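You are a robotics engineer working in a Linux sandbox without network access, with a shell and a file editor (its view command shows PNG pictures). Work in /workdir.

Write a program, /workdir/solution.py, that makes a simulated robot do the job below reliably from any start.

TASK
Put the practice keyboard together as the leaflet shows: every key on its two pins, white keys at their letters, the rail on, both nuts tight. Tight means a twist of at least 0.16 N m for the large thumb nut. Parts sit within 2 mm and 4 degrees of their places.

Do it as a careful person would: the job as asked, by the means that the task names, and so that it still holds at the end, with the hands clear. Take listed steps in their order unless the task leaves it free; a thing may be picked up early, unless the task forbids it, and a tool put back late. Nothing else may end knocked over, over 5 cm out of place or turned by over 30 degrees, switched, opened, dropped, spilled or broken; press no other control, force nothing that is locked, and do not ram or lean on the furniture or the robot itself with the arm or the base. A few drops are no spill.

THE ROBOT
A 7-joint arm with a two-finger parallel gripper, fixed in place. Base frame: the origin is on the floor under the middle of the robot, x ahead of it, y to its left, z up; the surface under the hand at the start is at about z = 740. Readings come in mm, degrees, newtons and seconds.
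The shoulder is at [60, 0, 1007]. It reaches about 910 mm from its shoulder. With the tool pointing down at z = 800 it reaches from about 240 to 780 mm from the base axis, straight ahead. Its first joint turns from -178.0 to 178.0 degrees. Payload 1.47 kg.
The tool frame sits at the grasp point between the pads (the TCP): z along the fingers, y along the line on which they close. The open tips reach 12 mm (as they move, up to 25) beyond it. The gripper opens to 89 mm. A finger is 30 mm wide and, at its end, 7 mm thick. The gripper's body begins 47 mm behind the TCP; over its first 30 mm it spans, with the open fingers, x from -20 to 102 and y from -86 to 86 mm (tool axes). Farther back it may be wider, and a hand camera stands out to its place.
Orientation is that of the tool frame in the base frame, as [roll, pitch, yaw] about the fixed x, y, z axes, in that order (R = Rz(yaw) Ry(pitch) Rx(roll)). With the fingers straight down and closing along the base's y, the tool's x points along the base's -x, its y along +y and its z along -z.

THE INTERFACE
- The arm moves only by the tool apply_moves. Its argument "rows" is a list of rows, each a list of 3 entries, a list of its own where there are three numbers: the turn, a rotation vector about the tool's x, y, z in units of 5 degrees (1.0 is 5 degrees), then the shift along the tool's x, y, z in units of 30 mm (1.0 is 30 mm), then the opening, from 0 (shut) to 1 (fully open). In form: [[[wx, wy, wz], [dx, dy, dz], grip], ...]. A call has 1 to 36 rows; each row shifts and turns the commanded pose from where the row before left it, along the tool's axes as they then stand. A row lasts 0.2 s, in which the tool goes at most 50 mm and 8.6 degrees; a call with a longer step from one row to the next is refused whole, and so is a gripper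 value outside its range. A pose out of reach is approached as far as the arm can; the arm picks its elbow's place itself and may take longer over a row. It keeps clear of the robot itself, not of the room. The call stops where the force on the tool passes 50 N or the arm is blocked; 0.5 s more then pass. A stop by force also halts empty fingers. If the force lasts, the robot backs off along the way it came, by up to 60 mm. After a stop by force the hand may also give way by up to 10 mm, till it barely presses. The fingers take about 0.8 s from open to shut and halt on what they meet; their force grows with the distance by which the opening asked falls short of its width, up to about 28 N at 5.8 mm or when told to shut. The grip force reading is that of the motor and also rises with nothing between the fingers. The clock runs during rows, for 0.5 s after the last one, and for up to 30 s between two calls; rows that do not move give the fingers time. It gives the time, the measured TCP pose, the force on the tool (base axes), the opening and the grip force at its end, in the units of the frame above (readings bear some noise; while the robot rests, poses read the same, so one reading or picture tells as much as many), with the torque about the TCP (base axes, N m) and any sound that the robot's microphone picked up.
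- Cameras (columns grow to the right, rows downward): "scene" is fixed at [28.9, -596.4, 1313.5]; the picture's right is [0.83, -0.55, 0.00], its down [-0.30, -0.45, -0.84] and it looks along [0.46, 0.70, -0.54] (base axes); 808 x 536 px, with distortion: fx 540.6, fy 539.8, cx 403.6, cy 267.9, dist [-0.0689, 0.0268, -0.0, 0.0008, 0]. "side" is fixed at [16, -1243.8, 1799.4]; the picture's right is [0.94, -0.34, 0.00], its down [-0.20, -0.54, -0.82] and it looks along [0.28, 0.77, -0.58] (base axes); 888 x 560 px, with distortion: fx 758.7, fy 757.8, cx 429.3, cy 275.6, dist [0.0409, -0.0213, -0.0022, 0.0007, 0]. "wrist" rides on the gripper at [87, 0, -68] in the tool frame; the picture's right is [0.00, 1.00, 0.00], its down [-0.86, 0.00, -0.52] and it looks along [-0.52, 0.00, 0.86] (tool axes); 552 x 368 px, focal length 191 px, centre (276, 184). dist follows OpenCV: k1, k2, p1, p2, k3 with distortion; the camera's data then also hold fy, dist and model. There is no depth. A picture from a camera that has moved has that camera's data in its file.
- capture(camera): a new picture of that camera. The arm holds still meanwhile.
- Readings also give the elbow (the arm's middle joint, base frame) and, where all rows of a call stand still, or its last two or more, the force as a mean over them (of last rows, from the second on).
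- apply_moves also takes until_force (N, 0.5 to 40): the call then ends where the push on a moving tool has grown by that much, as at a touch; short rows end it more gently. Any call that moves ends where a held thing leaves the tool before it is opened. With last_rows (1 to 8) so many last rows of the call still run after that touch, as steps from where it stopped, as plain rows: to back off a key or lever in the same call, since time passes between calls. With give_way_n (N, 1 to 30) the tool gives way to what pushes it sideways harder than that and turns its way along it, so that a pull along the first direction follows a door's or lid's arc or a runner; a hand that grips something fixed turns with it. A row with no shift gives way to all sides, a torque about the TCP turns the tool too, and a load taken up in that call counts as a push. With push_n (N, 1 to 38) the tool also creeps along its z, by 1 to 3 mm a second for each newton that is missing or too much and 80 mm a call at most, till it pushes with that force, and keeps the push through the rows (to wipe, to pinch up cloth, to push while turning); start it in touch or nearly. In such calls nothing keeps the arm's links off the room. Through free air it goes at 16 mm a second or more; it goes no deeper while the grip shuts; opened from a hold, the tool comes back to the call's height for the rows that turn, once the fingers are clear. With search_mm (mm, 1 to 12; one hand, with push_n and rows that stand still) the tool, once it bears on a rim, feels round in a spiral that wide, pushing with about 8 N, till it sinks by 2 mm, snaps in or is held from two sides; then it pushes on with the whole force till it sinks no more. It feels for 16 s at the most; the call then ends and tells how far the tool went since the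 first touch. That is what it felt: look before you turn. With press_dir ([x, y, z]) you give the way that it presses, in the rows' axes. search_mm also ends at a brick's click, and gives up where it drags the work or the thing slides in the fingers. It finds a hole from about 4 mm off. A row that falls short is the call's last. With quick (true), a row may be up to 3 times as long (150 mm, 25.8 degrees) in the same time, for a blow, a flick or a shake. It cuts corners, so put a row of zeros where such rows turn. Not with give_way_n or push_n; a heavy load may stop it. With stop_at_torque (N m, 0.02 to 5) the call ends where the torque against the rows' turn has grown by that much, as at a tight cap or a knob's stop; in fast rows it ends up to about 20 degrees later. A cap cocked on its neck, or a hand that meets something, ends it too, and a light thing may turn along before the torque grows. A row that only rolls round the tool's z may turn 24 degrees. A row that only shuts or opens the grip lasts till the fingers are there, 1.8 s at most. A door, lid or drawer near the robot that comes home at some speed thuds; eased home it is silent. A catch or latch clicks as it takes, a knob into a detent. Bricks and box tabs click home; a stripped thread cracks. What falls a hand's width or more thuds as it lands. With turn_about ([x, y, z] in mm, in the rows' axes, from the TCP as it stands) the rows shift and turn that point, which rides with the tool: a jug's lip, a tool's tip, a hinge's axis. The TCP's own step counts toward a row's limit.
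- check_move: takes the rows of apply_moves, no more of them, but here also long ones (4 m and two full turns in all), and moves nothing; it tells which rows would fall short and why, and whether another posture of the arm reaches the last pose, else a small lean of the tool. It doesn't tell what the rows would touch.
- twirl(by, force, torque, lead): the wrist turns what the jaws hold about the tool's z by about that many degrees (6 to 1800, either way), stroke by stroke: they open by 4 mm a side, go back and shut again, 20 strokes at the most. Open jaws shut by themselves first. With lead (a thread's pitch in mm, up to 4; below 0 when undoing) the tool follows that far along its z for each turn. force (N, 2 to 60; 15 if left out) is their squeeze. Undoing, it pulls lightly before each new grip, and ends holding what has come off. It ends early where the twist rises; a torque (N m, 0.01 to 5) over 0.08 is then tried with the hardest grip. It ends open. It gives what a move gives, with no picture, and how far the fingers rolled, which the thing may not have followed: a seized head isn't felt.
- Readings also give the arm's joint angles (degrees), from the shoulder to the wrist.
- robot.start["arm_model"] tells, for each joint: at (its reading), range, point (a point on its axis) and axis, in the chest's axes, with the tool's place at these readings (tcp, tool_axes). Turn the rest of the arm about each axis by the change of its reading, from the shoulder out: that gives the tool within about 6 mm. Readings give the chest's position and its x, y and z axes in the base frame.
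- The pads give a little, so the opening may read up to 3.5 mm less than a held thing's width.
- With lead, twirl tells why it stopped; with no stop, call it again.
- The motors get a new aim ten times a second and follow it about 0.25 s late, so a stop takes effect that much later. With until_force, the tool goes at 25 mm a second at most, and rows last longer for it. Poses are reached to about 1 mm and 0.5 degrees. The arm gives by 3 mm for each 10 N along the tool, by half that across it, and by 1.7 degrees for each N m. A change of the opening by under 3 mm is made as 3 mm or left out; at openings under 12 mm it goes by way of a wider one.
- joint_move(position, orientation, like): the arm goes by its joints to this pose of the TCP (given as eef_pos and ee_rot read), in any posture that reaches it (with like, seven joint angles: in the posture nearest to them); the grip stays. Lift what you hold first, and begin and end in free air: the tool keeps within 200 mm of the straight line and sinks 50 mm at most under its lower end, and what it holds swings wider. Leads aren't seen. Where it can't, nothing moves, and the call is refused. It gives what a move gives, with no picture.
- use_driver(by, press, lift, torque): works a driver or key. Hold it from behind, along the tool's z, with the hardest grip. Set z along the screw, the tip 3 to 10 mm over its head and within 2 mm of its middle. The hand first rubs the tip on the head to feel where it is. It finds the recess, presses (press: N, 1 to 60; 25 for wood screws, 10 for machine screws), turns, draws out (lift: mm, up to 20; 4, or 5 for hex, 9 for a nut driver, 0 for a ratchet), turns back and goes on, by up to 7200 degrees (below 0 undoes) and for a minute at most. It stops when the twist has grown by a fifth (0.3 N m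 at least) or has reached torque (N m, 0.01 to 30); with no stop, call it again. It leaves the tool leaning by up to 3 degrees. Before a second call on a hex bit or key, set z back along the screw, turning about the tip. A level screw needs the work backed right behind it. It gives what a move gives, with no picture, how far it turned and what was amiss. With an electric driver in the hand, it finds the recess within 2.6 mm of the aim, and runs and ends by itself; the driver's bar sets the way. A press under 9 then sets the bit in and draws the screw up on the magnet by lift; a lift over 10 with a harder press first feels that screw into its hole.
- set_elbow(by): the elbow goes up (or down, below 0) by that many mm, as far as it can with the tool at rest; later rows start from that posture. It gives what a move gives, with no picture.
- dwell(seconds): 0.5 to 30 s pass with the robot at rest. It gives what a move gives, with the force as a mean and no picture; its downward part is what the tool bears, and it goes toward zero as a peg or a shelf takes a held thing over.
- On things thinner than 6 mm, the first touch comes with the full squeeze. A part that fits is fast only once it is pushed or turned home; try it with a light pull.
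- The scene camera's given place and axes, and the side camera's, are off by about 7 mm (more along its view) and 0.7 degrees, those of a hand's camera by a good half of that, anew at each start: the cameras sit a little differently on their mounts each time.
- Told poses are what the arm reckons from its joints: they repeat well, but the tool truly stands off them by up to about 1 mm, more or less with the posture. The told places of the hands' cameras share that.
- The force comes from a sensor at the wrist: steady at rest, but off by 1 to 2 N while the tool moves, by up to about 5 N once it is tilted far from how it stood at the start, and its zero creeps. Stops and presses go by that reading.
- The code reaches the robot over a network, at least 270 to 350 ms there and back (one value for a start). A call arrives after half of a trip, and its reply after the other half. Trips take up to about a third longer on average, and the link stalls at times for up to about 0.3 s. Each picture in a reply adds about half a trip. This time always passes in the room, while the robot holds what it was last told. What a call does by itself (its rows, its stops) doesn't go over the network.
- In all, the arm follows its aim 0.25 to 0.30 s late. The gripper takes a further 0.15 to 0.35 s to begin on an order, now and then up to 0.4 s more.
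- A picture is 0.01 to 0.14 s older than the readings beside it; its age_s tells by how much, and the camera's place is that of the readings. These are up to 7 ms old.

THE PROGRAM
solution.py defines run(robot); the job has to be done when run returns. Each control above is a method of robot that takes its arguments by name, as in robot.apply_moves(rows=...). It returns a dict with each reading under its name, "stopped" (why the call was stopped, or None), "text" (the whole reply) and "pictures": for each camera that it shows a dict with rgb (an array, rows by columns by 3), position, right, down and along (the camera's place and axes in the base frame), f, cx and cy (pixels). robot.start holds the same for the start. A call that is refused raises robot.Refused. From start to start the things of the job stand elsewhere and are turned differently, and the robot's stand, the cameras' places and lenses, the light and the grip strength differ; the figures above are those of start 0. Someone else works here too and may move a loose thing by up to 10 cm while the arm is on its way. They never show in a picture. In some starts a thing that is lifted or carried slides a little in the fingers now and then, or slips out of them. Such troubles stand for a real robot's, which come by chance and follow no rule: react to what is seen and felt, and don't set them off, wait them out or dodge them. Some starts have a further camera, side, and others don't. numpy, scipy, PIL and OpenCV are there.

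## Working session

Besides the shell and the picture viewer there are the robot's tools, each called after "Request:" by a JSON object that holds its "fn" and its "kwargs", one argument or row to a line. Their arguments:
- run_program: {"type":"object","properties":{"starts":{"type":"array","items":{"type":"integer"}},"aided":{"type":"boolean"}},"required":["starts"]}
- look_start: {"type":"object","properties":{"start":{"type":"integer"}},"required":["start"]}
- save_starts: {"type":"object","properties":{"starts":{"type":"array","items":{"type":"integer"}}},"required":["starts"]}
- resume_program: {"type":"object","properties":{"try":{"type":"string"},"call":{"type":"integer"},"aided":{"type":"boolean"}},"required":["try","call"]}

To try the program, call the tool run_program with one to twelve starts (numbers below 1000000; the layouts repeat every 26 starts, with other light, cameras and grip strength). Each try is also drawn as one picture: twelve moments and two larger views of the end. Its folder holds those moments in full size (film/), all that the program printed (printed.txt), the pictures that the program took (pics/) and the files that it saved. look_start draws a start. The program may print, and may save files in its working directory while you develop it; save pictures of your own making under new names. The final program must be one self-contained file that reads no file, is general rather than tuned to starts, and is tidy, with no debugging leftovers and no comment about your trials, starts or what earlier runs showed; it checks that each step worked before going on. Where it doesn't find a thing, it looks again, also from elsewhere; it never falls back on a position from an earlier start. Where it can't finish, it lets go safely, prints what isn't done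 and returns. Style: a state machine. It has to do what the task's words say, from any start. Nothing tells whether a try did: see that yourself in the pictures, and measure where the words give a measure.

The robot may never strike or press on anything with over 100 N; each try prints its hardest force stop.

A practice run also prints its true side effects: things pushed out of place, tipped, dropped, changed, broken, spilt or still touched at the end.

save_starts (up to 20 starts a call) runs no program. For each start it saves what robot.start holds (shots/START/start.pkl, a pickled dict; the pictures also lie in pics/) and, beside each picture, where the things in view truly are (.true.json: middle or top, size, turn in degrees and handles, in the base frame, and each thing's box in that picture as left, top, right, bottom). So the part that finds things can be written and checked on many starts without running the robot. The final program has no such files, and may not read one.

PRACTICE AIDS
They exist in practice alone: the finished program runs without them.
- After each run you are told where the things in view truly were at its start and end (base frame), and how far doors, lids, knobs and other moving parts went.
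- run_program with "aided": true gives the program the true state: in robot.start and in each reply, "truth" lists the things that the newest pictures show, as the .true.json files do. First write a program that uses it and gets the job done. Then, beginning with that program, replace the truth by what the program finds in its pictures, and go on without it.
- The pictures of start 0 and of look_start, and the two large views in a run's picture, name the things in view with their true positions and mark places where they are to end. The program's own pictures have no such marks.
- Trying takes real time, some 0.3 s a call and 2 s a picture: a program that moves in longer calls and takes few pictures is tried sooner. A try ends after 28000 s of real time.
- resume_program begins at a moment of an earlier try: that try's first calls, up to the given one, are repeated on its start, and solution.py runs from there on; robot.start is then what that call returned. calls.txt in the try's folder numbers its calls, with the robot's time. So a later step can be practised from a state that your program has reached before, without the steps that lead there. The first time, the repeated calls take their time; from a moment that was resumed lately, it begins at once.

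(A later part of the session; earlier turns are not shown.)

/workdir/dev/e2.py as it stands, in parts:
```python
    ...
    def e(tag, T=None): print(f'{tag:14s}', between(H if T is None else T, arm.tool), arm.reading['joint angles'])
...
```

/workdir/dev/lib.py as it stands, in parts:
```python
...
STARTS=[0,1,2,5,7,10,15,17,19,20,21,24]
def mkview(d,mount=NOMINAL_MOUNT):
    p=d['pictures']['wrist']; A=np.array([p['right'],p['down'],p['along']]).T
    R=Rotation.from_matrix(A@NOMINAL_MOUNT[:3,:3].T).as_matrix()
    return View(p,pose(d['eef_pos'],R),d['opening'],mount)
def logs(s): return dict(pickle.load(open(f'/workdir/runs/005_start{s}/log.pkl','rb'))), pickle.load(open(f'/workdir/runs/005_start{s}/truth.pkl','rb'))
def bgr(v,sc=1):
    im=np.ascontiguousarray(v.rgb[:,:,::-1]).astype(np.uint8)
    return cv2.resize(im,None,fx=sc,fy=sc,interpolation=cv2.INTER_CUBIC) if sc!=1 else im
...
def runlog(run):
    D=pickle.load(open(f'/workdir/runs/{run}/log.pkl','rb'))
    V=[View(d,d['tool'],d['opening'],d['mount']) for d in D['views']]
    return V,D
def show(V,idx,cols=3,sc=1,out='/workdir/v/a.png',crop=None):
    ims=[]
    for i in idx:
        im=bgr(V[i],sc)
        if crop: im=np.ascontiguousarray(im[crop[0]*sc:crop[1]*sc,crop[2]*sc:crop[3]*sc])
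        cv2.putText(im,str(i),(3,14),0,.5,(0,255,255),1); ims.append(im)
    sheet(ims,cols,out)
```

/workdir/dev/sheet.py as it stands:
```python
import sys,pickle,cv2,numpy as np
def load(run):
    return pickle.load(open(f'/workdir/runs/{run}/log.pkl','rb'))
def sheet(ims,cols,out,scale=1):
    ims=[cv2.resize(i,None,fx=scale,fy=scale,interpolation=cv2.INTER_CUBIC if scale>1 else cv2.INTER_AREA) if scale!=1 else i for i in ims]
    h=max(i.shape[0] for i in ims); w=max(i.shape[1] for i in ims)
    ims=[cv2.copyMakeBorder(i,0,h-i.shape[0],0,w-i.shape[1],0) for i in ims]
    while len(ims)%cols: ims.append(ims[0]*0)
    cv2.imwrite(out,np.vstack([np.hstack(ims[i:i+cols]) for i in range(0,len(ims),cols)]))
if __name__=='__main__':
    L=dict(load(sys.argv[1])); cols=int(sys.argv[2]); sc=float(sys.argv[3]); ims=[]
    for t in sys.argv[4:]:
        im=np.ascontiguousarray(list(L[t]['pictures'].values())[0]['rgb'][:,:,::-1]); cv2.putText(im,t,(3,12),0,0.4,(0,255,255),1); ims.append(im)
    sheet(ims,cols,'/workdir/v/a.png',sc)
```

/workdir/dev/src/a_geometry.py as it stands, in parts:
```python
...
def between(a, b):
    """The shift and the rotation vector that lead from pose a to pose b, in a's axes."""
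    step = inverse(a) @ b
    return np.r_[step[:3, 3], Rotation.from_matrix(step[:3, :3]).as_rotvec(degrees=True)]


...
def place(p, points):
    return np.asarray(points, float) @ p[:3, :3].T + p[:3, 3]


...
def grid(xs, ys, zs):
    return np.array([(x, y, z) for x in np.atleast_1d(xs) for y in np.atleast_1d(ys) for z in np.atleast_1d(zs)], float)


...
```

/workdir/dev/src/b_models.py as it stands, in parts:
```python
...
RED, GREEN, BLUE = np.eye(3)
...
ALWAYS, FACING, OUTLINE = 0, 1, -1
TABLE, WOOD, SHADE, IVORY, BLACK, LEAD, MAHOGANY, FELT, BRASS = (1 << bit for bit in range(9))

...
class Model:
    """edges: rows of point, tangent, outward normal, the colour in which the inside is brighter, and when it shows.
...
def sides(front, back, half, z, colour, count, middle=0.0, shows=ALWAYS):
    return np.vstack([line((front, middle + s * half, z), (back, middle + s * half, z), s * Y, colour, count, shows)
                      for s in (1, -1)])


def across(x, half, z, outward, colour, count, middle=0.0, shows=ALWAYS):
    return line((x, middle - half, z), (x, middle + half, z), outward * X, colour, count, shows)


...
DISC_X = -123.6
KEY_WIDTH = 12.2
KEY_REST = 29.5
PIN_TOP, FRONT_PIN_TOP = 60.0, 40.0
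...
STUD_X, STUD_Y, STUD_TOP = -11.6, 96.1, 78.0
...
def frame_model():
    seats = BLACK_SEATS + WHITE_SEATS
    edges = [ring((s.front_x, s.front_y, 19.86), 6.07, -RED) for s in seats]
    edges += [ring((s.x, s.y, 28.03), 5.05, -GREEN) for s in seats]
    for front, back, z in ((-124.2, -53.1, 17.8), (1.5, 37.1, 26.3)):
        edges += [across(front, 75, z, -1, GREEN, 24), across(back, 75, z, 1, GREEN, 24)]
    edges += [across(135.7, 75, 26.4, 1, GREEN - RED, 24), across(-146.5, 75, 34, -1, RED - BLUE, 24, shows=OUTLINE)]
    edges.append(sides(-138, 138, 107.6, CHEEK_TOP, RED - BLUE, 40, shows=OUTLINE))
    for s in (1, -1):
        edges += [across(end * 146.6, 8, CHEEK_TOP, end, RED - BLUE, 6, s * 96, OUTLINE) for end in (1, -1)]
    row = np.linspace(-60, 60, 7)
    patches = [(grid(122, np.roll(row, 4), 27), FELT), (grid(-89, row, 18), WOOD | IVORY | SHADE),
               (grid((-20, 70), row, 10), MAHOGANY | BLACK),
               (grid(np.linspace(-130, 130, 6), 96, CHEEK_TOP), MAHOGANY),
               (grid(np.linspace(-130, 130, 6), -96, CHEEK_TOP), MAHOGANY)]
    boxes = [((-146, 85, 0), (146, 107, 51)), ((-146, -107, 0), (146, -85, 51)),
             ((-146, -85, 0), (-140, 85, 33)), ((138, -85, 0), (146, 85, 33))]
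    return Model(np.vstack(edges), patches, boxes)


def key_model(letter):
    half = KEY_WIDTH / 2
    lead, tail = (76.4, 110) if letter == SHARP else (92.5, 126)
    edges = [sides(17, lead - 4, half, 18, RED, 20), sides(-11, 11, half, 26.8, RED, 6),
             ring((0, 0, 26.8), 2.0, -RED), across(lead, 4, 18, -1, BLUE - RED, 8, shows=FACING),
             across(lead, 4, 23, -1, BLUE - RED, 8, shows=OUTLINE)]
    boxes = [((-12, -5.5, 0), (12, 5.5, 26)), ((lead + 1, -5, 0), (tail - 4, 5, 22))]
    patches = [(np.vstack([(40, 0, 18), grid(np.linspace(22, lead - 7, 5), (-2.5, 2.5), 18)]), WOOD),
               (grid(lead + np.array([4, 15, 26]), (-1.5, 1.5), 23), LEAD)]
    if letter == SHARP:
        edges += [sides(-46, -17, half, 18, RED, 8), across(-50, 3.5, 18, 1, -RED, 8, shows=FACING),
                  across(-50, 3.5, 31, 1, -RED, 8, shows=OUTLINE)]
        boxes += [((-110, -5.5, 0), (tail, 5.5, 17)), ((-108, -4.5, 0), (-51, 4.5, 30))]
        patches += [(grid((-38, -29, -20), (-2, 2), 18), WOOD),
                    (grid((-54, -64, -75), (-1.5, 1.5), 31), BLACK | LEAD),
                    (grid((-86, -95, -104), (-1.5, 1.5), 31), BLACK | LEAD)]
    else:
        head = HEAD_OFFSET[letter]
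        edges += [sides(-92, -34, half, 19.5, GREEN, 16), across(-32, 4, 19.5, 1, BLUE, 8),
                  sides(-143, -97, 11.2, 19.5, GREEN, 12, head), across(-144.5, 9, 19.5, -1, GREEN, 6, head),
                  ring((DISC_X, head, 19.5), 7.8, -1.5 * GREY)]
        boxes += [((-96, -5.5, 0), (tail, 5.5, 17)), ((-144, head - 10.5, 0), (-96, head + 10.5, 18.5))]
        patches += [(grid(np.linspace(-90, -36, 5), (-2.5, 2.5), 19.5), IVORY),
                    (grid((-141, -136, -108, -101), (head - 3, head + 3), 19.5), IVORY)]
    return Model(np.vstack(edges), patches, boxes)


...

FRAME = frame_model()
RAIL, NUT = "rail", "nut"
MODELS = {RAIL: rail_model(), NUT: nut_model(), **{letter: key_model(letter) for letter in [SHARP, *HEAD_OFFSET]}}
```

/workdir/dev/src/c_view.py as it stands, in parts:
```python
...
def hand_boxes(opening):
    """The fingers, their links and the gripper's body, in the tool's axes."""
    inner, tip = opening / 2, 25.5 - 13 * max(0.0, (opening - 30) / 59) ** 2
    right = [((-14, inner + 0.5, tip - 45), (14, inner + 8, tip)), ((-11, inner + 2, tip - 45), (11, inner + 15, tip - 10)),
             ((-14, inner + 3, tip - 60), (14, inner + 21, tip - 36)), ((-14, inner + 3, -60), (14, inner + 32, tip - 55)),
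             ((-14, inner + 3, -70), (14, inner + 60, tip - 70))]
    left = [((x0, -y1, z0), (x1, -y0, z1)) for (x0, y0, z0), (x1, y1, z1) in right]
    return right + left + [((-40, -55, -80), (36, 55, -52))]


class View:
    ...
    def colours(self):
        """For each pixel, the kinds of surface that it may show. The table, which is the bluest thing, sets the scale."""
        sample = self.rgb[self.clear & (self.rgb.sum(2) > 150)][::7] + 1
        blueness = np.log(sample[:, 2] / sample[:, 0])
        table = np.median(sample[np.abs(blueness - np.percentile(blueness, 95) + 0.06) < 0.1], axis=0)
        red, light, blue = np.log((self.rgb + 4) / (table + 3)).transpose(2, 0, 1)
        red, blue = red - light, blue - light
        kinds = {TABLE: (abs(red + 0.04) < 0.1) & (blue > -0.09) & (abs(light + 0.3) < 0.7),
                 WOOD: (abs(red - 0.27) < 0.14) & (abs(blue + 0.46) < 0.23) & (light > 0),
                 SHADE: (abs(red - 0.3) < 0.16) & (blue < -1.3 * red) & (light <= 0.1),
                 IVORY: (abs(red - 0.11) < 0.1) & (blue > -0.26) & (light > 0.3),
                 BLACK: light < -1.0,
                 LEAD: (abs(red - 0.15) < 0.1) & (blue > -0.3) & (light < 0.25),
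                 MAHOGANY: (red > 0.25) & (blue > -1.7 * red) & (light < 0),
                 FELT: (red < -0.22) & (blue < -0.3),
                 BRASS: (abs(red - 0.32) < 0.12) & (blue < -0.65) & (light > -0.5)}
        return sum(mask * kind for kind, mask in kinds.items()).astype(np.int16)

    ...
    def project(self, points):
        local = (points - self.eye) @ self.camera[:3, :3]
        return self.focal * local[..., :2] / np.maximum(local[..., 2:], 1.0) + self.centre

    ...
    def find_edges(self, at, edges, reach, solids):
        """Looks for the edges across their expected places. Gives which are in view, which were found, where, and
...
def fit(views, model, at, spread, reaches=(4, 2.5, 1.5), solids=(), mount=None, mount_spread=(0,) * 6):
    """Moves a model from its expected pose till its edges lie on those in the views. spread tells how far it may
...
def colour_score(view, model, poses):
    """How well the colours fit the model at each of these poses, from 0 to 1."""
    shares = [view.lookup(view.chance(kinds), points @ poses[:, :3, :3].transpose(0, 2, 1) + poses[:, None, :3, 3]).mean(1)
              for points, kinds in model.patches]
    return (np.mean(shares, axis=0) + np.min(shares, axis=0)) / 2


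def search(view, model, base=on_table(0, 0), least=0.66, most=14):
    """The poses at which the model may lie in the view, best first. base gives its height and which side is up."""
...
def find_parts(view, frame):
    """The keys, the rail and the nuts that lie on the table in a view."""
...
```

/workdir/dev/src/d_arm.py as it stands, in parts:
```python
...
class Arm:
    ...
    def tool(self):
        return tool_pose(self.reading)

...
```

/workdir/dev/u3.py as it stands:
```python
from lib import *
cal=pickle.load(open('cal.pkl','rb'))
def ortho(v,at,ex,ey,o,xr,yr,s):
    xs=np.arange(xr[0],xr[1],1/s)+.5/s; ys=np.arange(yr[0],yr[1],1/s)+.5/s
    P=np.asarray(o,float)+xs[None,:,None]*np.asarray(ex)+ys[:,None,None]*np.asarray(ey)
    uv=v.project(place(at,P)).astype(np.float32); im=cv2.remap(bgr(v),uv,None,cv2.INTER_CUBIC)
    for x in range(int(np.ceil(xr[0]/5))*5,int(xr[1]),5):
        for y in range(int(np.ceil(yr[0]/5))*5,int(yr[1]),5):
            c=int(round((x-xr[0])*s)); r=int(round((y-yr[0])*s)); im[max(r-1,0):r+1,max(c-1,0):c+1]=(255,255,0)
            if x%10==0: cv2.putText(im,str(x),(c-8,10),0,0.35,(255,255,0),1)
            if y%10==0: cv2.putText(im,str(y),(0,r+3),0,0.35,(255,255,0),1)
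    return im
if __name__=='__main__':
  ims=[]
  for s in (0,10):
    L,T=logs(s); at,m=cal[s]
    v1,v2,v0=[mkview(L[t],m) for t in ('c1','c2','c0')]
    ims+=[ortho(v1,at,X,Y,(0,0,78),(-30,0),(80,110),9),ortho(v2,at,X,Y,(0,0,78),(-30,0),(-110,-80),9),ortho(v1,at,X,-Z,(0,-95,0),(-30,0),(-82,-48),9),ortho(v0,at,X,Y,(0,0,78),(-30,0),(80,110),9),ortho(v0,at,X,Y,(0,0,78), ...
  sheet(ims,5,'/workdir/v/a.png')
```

View /workdir/v/a.png

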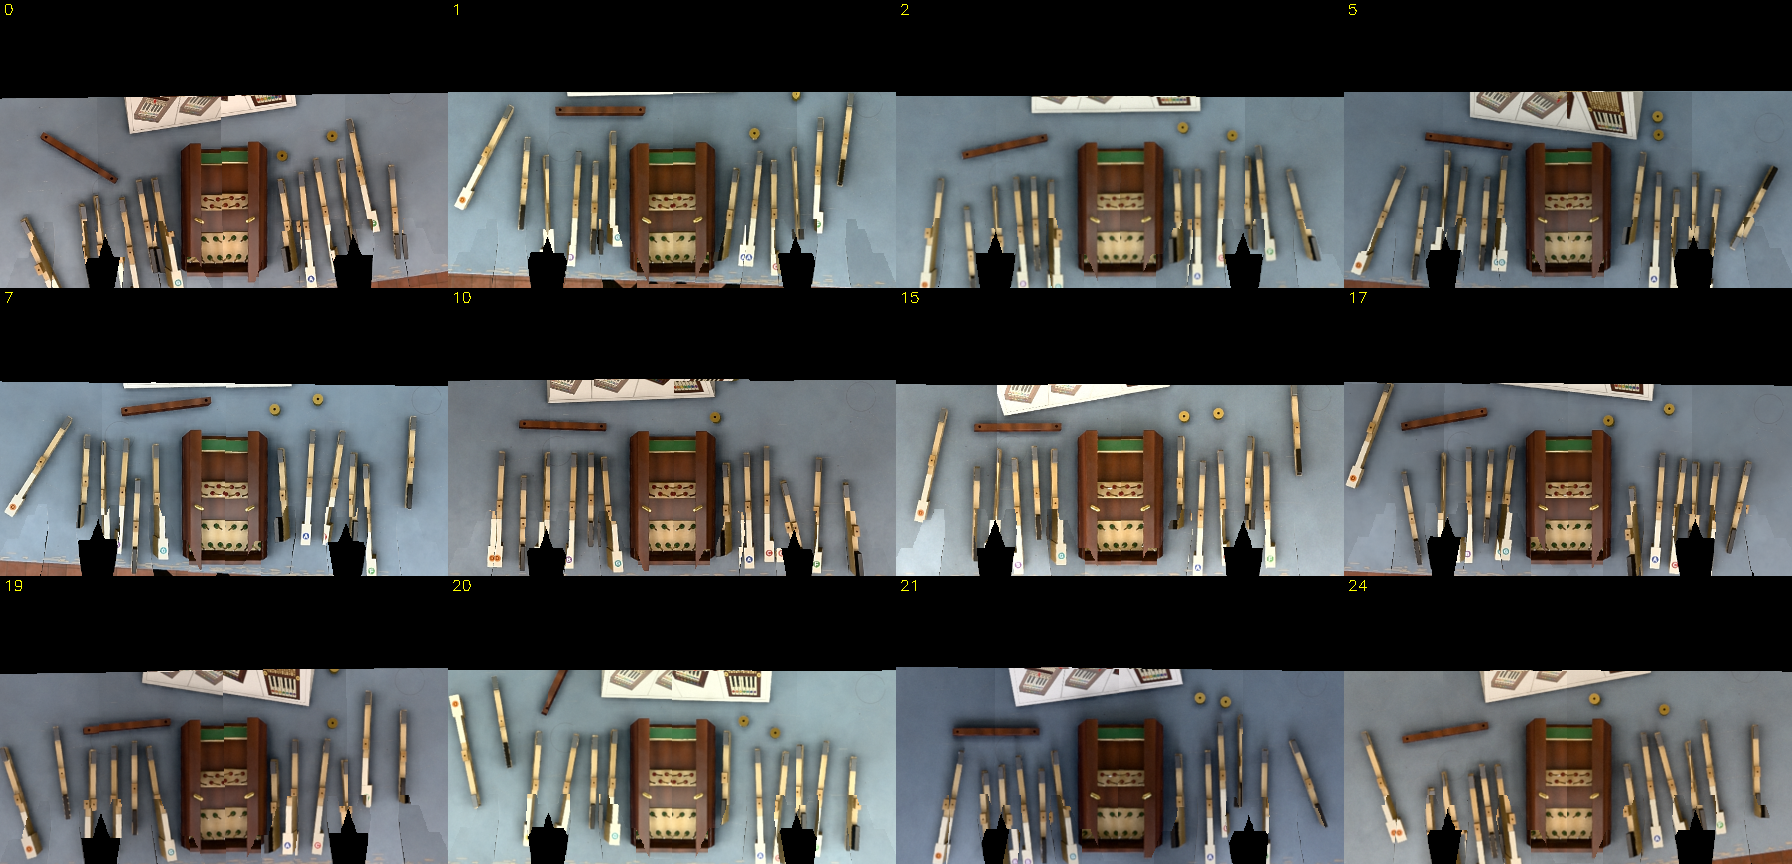

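```bash
cd /workdir/dev && cat > w3.py <<'E'
from lib import *
V,D=runlog('006_start10'); fr=D['frame']
show(V,[11,12,13,31,32,33],3,1)
for i in (10,11,14,15,18,19,22,23,26,27,30,31,34,35):
    v=V[i]; name='black' if i<30 else 'C' if i<34 else 'D'
    P=[p for p in find_parts(v,fr) if p.name==name]; p=min(P,key=lambda p:np.linalg.norm(p.at[:2,3]-v.tool[:2,3]))
    M=p.model; f=fit([v],M,p.at,(3,3,3,1,1,1))
    seen,ok,tg,n=v.find_edges(p.at,M.edges,1.5,[(p.at,M)]); pts=place(p.at,M.edges[:,:3]); uv=v.project(pts)
    out=M.edges[:,6:9]@p.at[:3,:3].T; sc=((v.project(pts+out*.1)-uv)*n).sum(1)*10; e=((tg-uv)*n).sum(1)/sc
    sizes=[40,12,12,8,8]+([16,8,8] if name=='black' else [32,8,24,6,12]); o=[];k=0
    for s in sizes:
        m=ok[k:k+s]; o.append(f'{np.mean(e[k:k+s][m]):5.2f}({m.sum():2d})' if m.any() else '    -    '); k+=s
    print(i,name,round(v.tool[2,3]-740),' '.join(o),between(p.at,f.at))
E
python w3.py
```

```text
10 black 137  0.20(40) -0.13(12) -0.22(12)     -     -0.16( 8)  0.34(16) -0.45( 8)     -     [ 0.39 -0.01  1.15  0.   -0.17 -0.01]
11 black 88  0.14(40)  0.12(12) -0.03(12)     -     -0.16( 8)  0.18(16) -0.66( 8)     -     [ 0.45 -0.02  1.01 -0.01 -0.19  0.  ]
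14 black 138  0.07(40) -0.02(12) -0.07(12)     -     -0.02( 8)  0.17(16)  0.19( 8)     -     [ 0.34  0.02  0.53  0.05 -0.48 -0.  ]
15 black 88  0.12(40)  0.04(12) -0.00(12)     -     -0.18( 8)  0.13(16) -0.79( 8)     -     [ 0.37 -0.    1.07 -0.   -0.03 -0.  ]
18 black 138  0.11(40)  0.15(12) -0.11(12)     -     -0.04( 8)  0.05(16)  0.12( 8)     -     [ 0.47 -0.06  0.82 -0.14 -0.6  -0.01]
19 black 88  0.16(40) -0.04(12) -0.04(12)     -     -0.16( 8)  0.14(16) -0.32( 8)     -     [ 0.59 -0.01  1.14 -0.01 -0.47 -0.  ]
22 black 137  0.18(40)  0.12(12) -0.09(12)     -     -0.04( 8) -0.10(16)  0.17( 8)     -     [ 0.48 -0.05  0.85 -0.13 -0.72 -0.01]
23 black 88  0.13(40)  0.05(12) -0.04(12)     -     -0.17( 8)  0.11(16) -0.26( 8)     -     [ 0.57 -0.08  1.06 -0.2  -0.43  0.01]
26 black 138  0.13(40) -0.19(12) -0.18(12)     -     -0.19( 8)  0.15(16) -0.57( 8)     -     [ 0.35 -0.08  1.14 -0.17 -0.06  0.01]
27 black 88  0.10(40)  0.02(12) -0.02(12)     -     -0.09( 8)  0.17(16) -0.06( 8)     -     [ 0.58 -0.04  0.96 -0.1  -0.56 -0.  ]
30 C 140  0.05(40) -0.18(12) -0.15(12) -0.32( 8)     -      0.20(32) -0.46( 8)  0.19(24)  1.59( 6) -0.20(12) [ 0.24 -0.09  0.93 -0.25  0.31 -0.  ]
31 C 90  0.01(40) -0.11(12)  0.01(12) -0.34( 8)     -      0.17(32) -0.56( 8)  0.18(23)  2.63( 6) -0.25(11) [ 0.23 -0.06  0.89 -0.16  0.38  0.  ]
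34 D 139  0.01(40)  0.09(12) -0.03(12) -0.21( 8)     -      0.18(32) -0.48( 8)  0.10(24)  1.11( 6) -0.12(11) [ 0.15 -0.09  0.72 -0.25  0.22  0.01]
35 D 89 -0.02(40)  0.03(12) -0.05(12) -0.18( 8)     -      0.22(32) -0.33( 8)  0.08(24)  1.17( 6) -0.52(12) [ 0.11 -0.05  0.52 -0.13  0.22  0.01]
```

View /workdir/v/a.png

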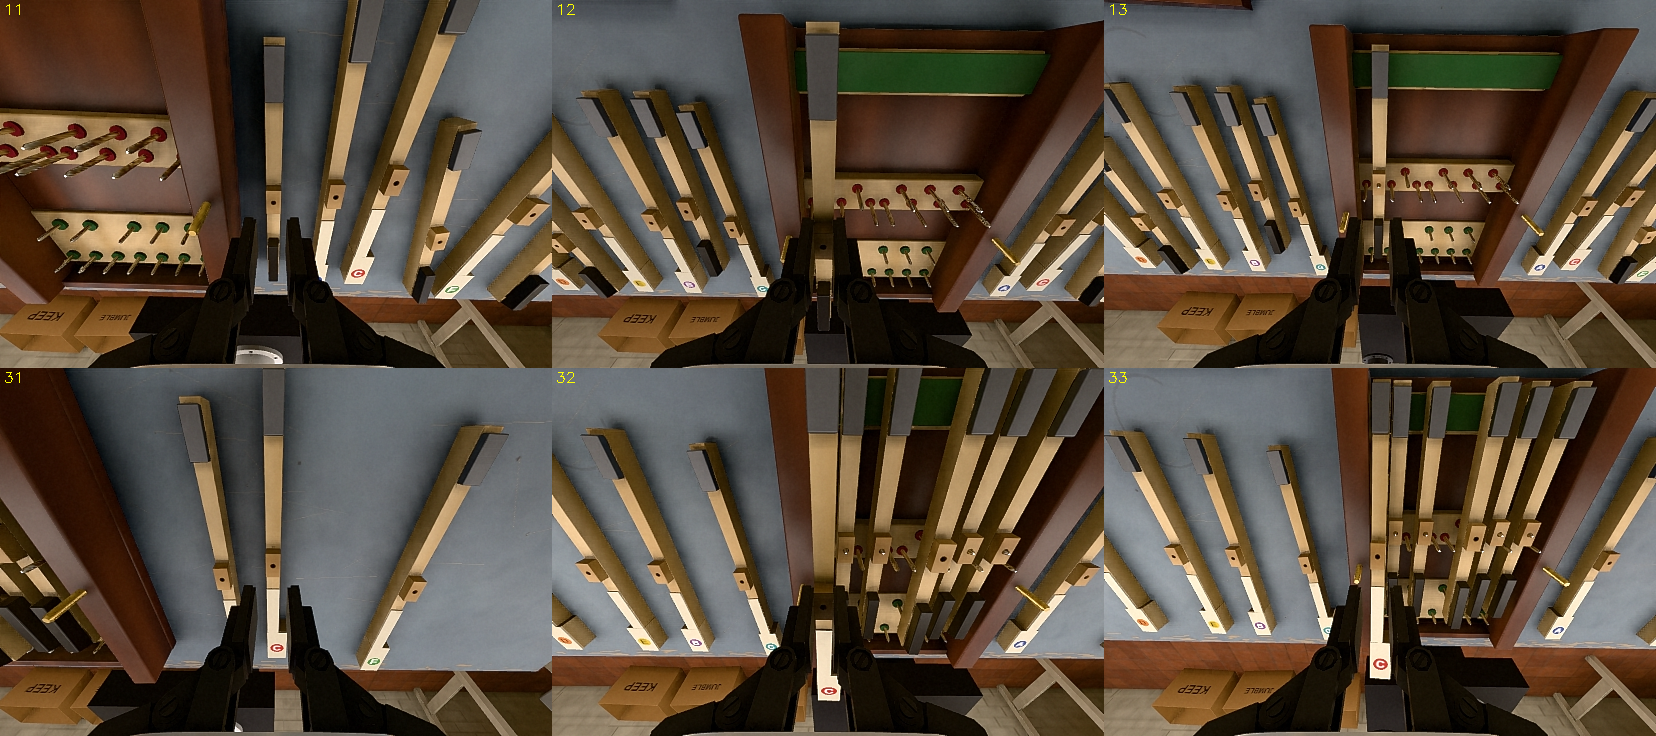

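```bash
cd /workdir/dev && python - <<'E'
import re
p='src/b_models.py'; s=open(p).read()
s=s.replace("KEY_WIDTH = 12.2\nKEY_REST = 29.5","KEY_WIDTH = 12.4\nKEY_REST = 28.3")
s=s.replace("sides(-11, 11, half, 26.8, RED, 6)","sides(-11, 11, half - 0.1, 26.8, RED, 6)")
s=s.replace("across(-144.5, 9, 19.5","across(-145.5, 9, 19.5").replace("sides(-143, -97, 11.2,","sides(-143, -97, 11.3,")
s=s.replace("across(-32, 4, 19.5","across(-32.4, 4, 19.5")
s=s.replace("""(grid((-54, -64, -75), (-1.5, 1.5), 31), BLACK | LEAD),
                    (grid((-86, -95, -104), (-1.5, 1.5), 31), BLACK | LEAD)]""","""(grid((-54, -64, -75), (-1.5, 1.5), 31), BLACK | LEAD | GLOSS),
                    (grid((-86, -95, -104), (-1.5, 1.5), 31), BLACK | LEAD | GLOSS)]""")
s=s.replace("TABLE, WOOD, SHADE, IVORY, BLACK, LEAD, MAHOGANY, FELT, BRASS = (1 << bit for bit in range(9))","TABLE, WOOD, SHADE, IVORY, BLACK, LEAD, GLOSS, MAHOGANY, FELT, BRASS = (1 << bit for bit in range(10))")
s=s.replace("""             ((-146, -85, 0), (-140, 85, 33)), ((138, -85, 0), (146, 85, 33))]
""","""             ((-146, -85, 0), (-140, 85, 33)), ((138, -85, 0), (146, 85, 33))]
    boxes += [((STUD_X - 3, y - 3, 51), (STUD_X + 3, y + 3, STUD_TOP)) for y in (STUD_Y, -STUD_Y)]
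""")
s=s.replace('''FRAME = frame_model()
''','''def leaflet_model():
    """The leaflet leans back on its foot. Its origin is the middle of its lower edge."""
    half, row = 211, np.roll(np.linspace(-195, 195, 13), 7)
    patches = [(grid(2, row, 5), IVORY), (grid(-12, row, 0), ~IVORY)]
    for s in (1, -1):
        patches += [(grid(2, s * np.array([190, 197, 204]), 5), IVORY), (grid(0, s * np.array([220, 227, 234]), 0), TABLE)]
    boxes = [((0.36 * z, -half, z), (190, half, z + 30)) for z in range(0, 300, 30)]
    return Model(across(0, half - 5, 0, -1, RED, 40), patches, boxes)


FRAME, LEAFLET = frame_model(), leaflet_model()
''')
open(p,'w').write(s)
p='src/c_view.py'; s=open(p).read()
s=s.replace("""                 MAHOGANY: (red""","""                 GLOSS: (abs(red - 0.09) < 0.06) & (abs(blue + 0.06) < 0.06) & (light < 0.6),
                 MAHOGANY: (red""")
s=s.replace("((-40, -55, -80), (36, 55, -52))","((-40, -55, -80), (38, 55, -50))")
open(p,'w').write(s)
E
cat > w4.py <<'E'
from lib import *
from u3 import cal
import time
ims=[]
for s in STARTS:
    L,T=logs(s); at,m=cal[s]; o=[]
    for t in ('high','c3'):
        v=mkview(L[t],m); t0=time.time(); c=search(v,LEAFLET,most=3,least=.55)
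        for p in c[:2]:
            f=fit([v],LEAFLET,p,(6,0,0,0,0,2),(6,3,1.5)); o.append(f'{t} {between(at,f.at)[[0,1,5]].round()} c{colour_score(v,LEAFLET,f.at[None])[0]:.2f} m{f.match:.2f}/{f.count}')
        o.append(f'{time.time()-t0:.1f}s')
        if t=='c3': ims.append(bgr(v)[:150])
    print(s,' | '.join(o))
sheet(ims,3,'/workdir/v/a.png')
E
python w4.py
```

```text
0 high [223.  32.   9.] c1.00 m1.00/27 | high [221.  45.   9.] c0.58 m1.00/22 | 0.4s | c3 [221.  37.   9.] c0.66 m1.00/12 | c3 [225.  59.   5.] c0.62 m0.18/5 | 0.4s
1 high [293.  59. 180.] c0.96 m0.00/0 | high [285.  59.   1.] c1.00 m1.00/32 | 0.5s | c3 [-185. -254.  176.] c0.16 m0.60/15 | c3 [-162.  379. -180.] c0.45 m0.47/14 | 0.3s
2 high [242.  24.   1.] c1.00 m1.00/21 | high [242.  14.   1.] c1.00 m1.00/40 | 0.4s | c3 [-121. -396.    9.] c0.56 m0.00/0 | c3 [ -52. -380. -156.] c0.54 m0.15/4 | 0.2s
5 high [203.  46.  -8.] c0.81 m1.00/29 | high [202.  38.  -8.] c1.00 m1.00/37 | 0.5s | c3 [202.  45.  -8.] c0.81 m1.00/31 | c3 [200.  32.  -8.] c0.81 m1.00/38 | 0.4s
7 high [269.  45.   1.] c0.65 m1.00/32 | high [269.  71.   1.] c0.51 m1.00/27 | 1.1s | c3 [  85. -236.   87.] c0.62 m0.00/0 | c3 [  86. -225.  -93.] c0.52 m0.62/8 | 0.3s
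10 high [241. 101.   2.] c1.00 m1.00/28 | high [241. 116.   2.] c0.75 m1.00/40 | 1.1s | c3 [241. 101.   2.] c0.70 m1.00/12 | c3 [241. 118.   2.] c0.53 m1.00/40 | 0.3s
15 high [279.  77.  23.] c0.39 m0.17/7 | high [ 331.   87. -144.] c0.67 m0.00/0 | 0.8s | c3 [-204. -171.   -0.] c0.77 m0.00/0 | c3 [-197. -224.  180.] c0.28 m0.57/4 | 0.6s
17 high [262.   7.  -7.] c1.00 m1.00/29 | high [264. -13.  -5.] c0.79 m0.50/20 | 0.5s | c3 [-191.  256.  177.] c0.25 m0.48/11 | c3 [-210. -265.   -5.] c0.25 m0.00/0 | 0.5s
19 high [230.  12.  -9.] c0.58 m1.00/37 | high [228.  -0.  -9.] c1.00 m1.00/22 | 0.5s | c3 [-196. -241.  180.] c0.24 m0.20/3 | c3 [-196. -215.   -1.] c0.29 m0.00/0 | 0.5s
20 high [211. -24.  -2.] c1.00 m1.00/40 | high [211. -36.  -2.] c1.00 m1.00/40 | 1.2s | c3 [216. -24.  -3.] c1.00 m0.37/14 | c3 [212. -34.  -1.] c1.00 m1.00/36 | 0.5s
21 high [221.  58.   8.] c1.00 m1.00/31 | high [219.  77.   8.] c0.55 m0.97/39 | 1.3s | c3 [-203.  228. -171.] c0.32 m0.43/6 | c3 [-206.  200.    3.] c0.75 m0.00/0 | 0.8s
24 high [239.  12.  10.] c0.81 m1.00/39 | high [241.   2.  10.] c1.00 m1.00/35 | 1.5s | c3 [238.  25.   5.] c0.62 m0.21/5 | c3 [239.  10.   7.] c0.63 m0.27/6 | 0.4s
```

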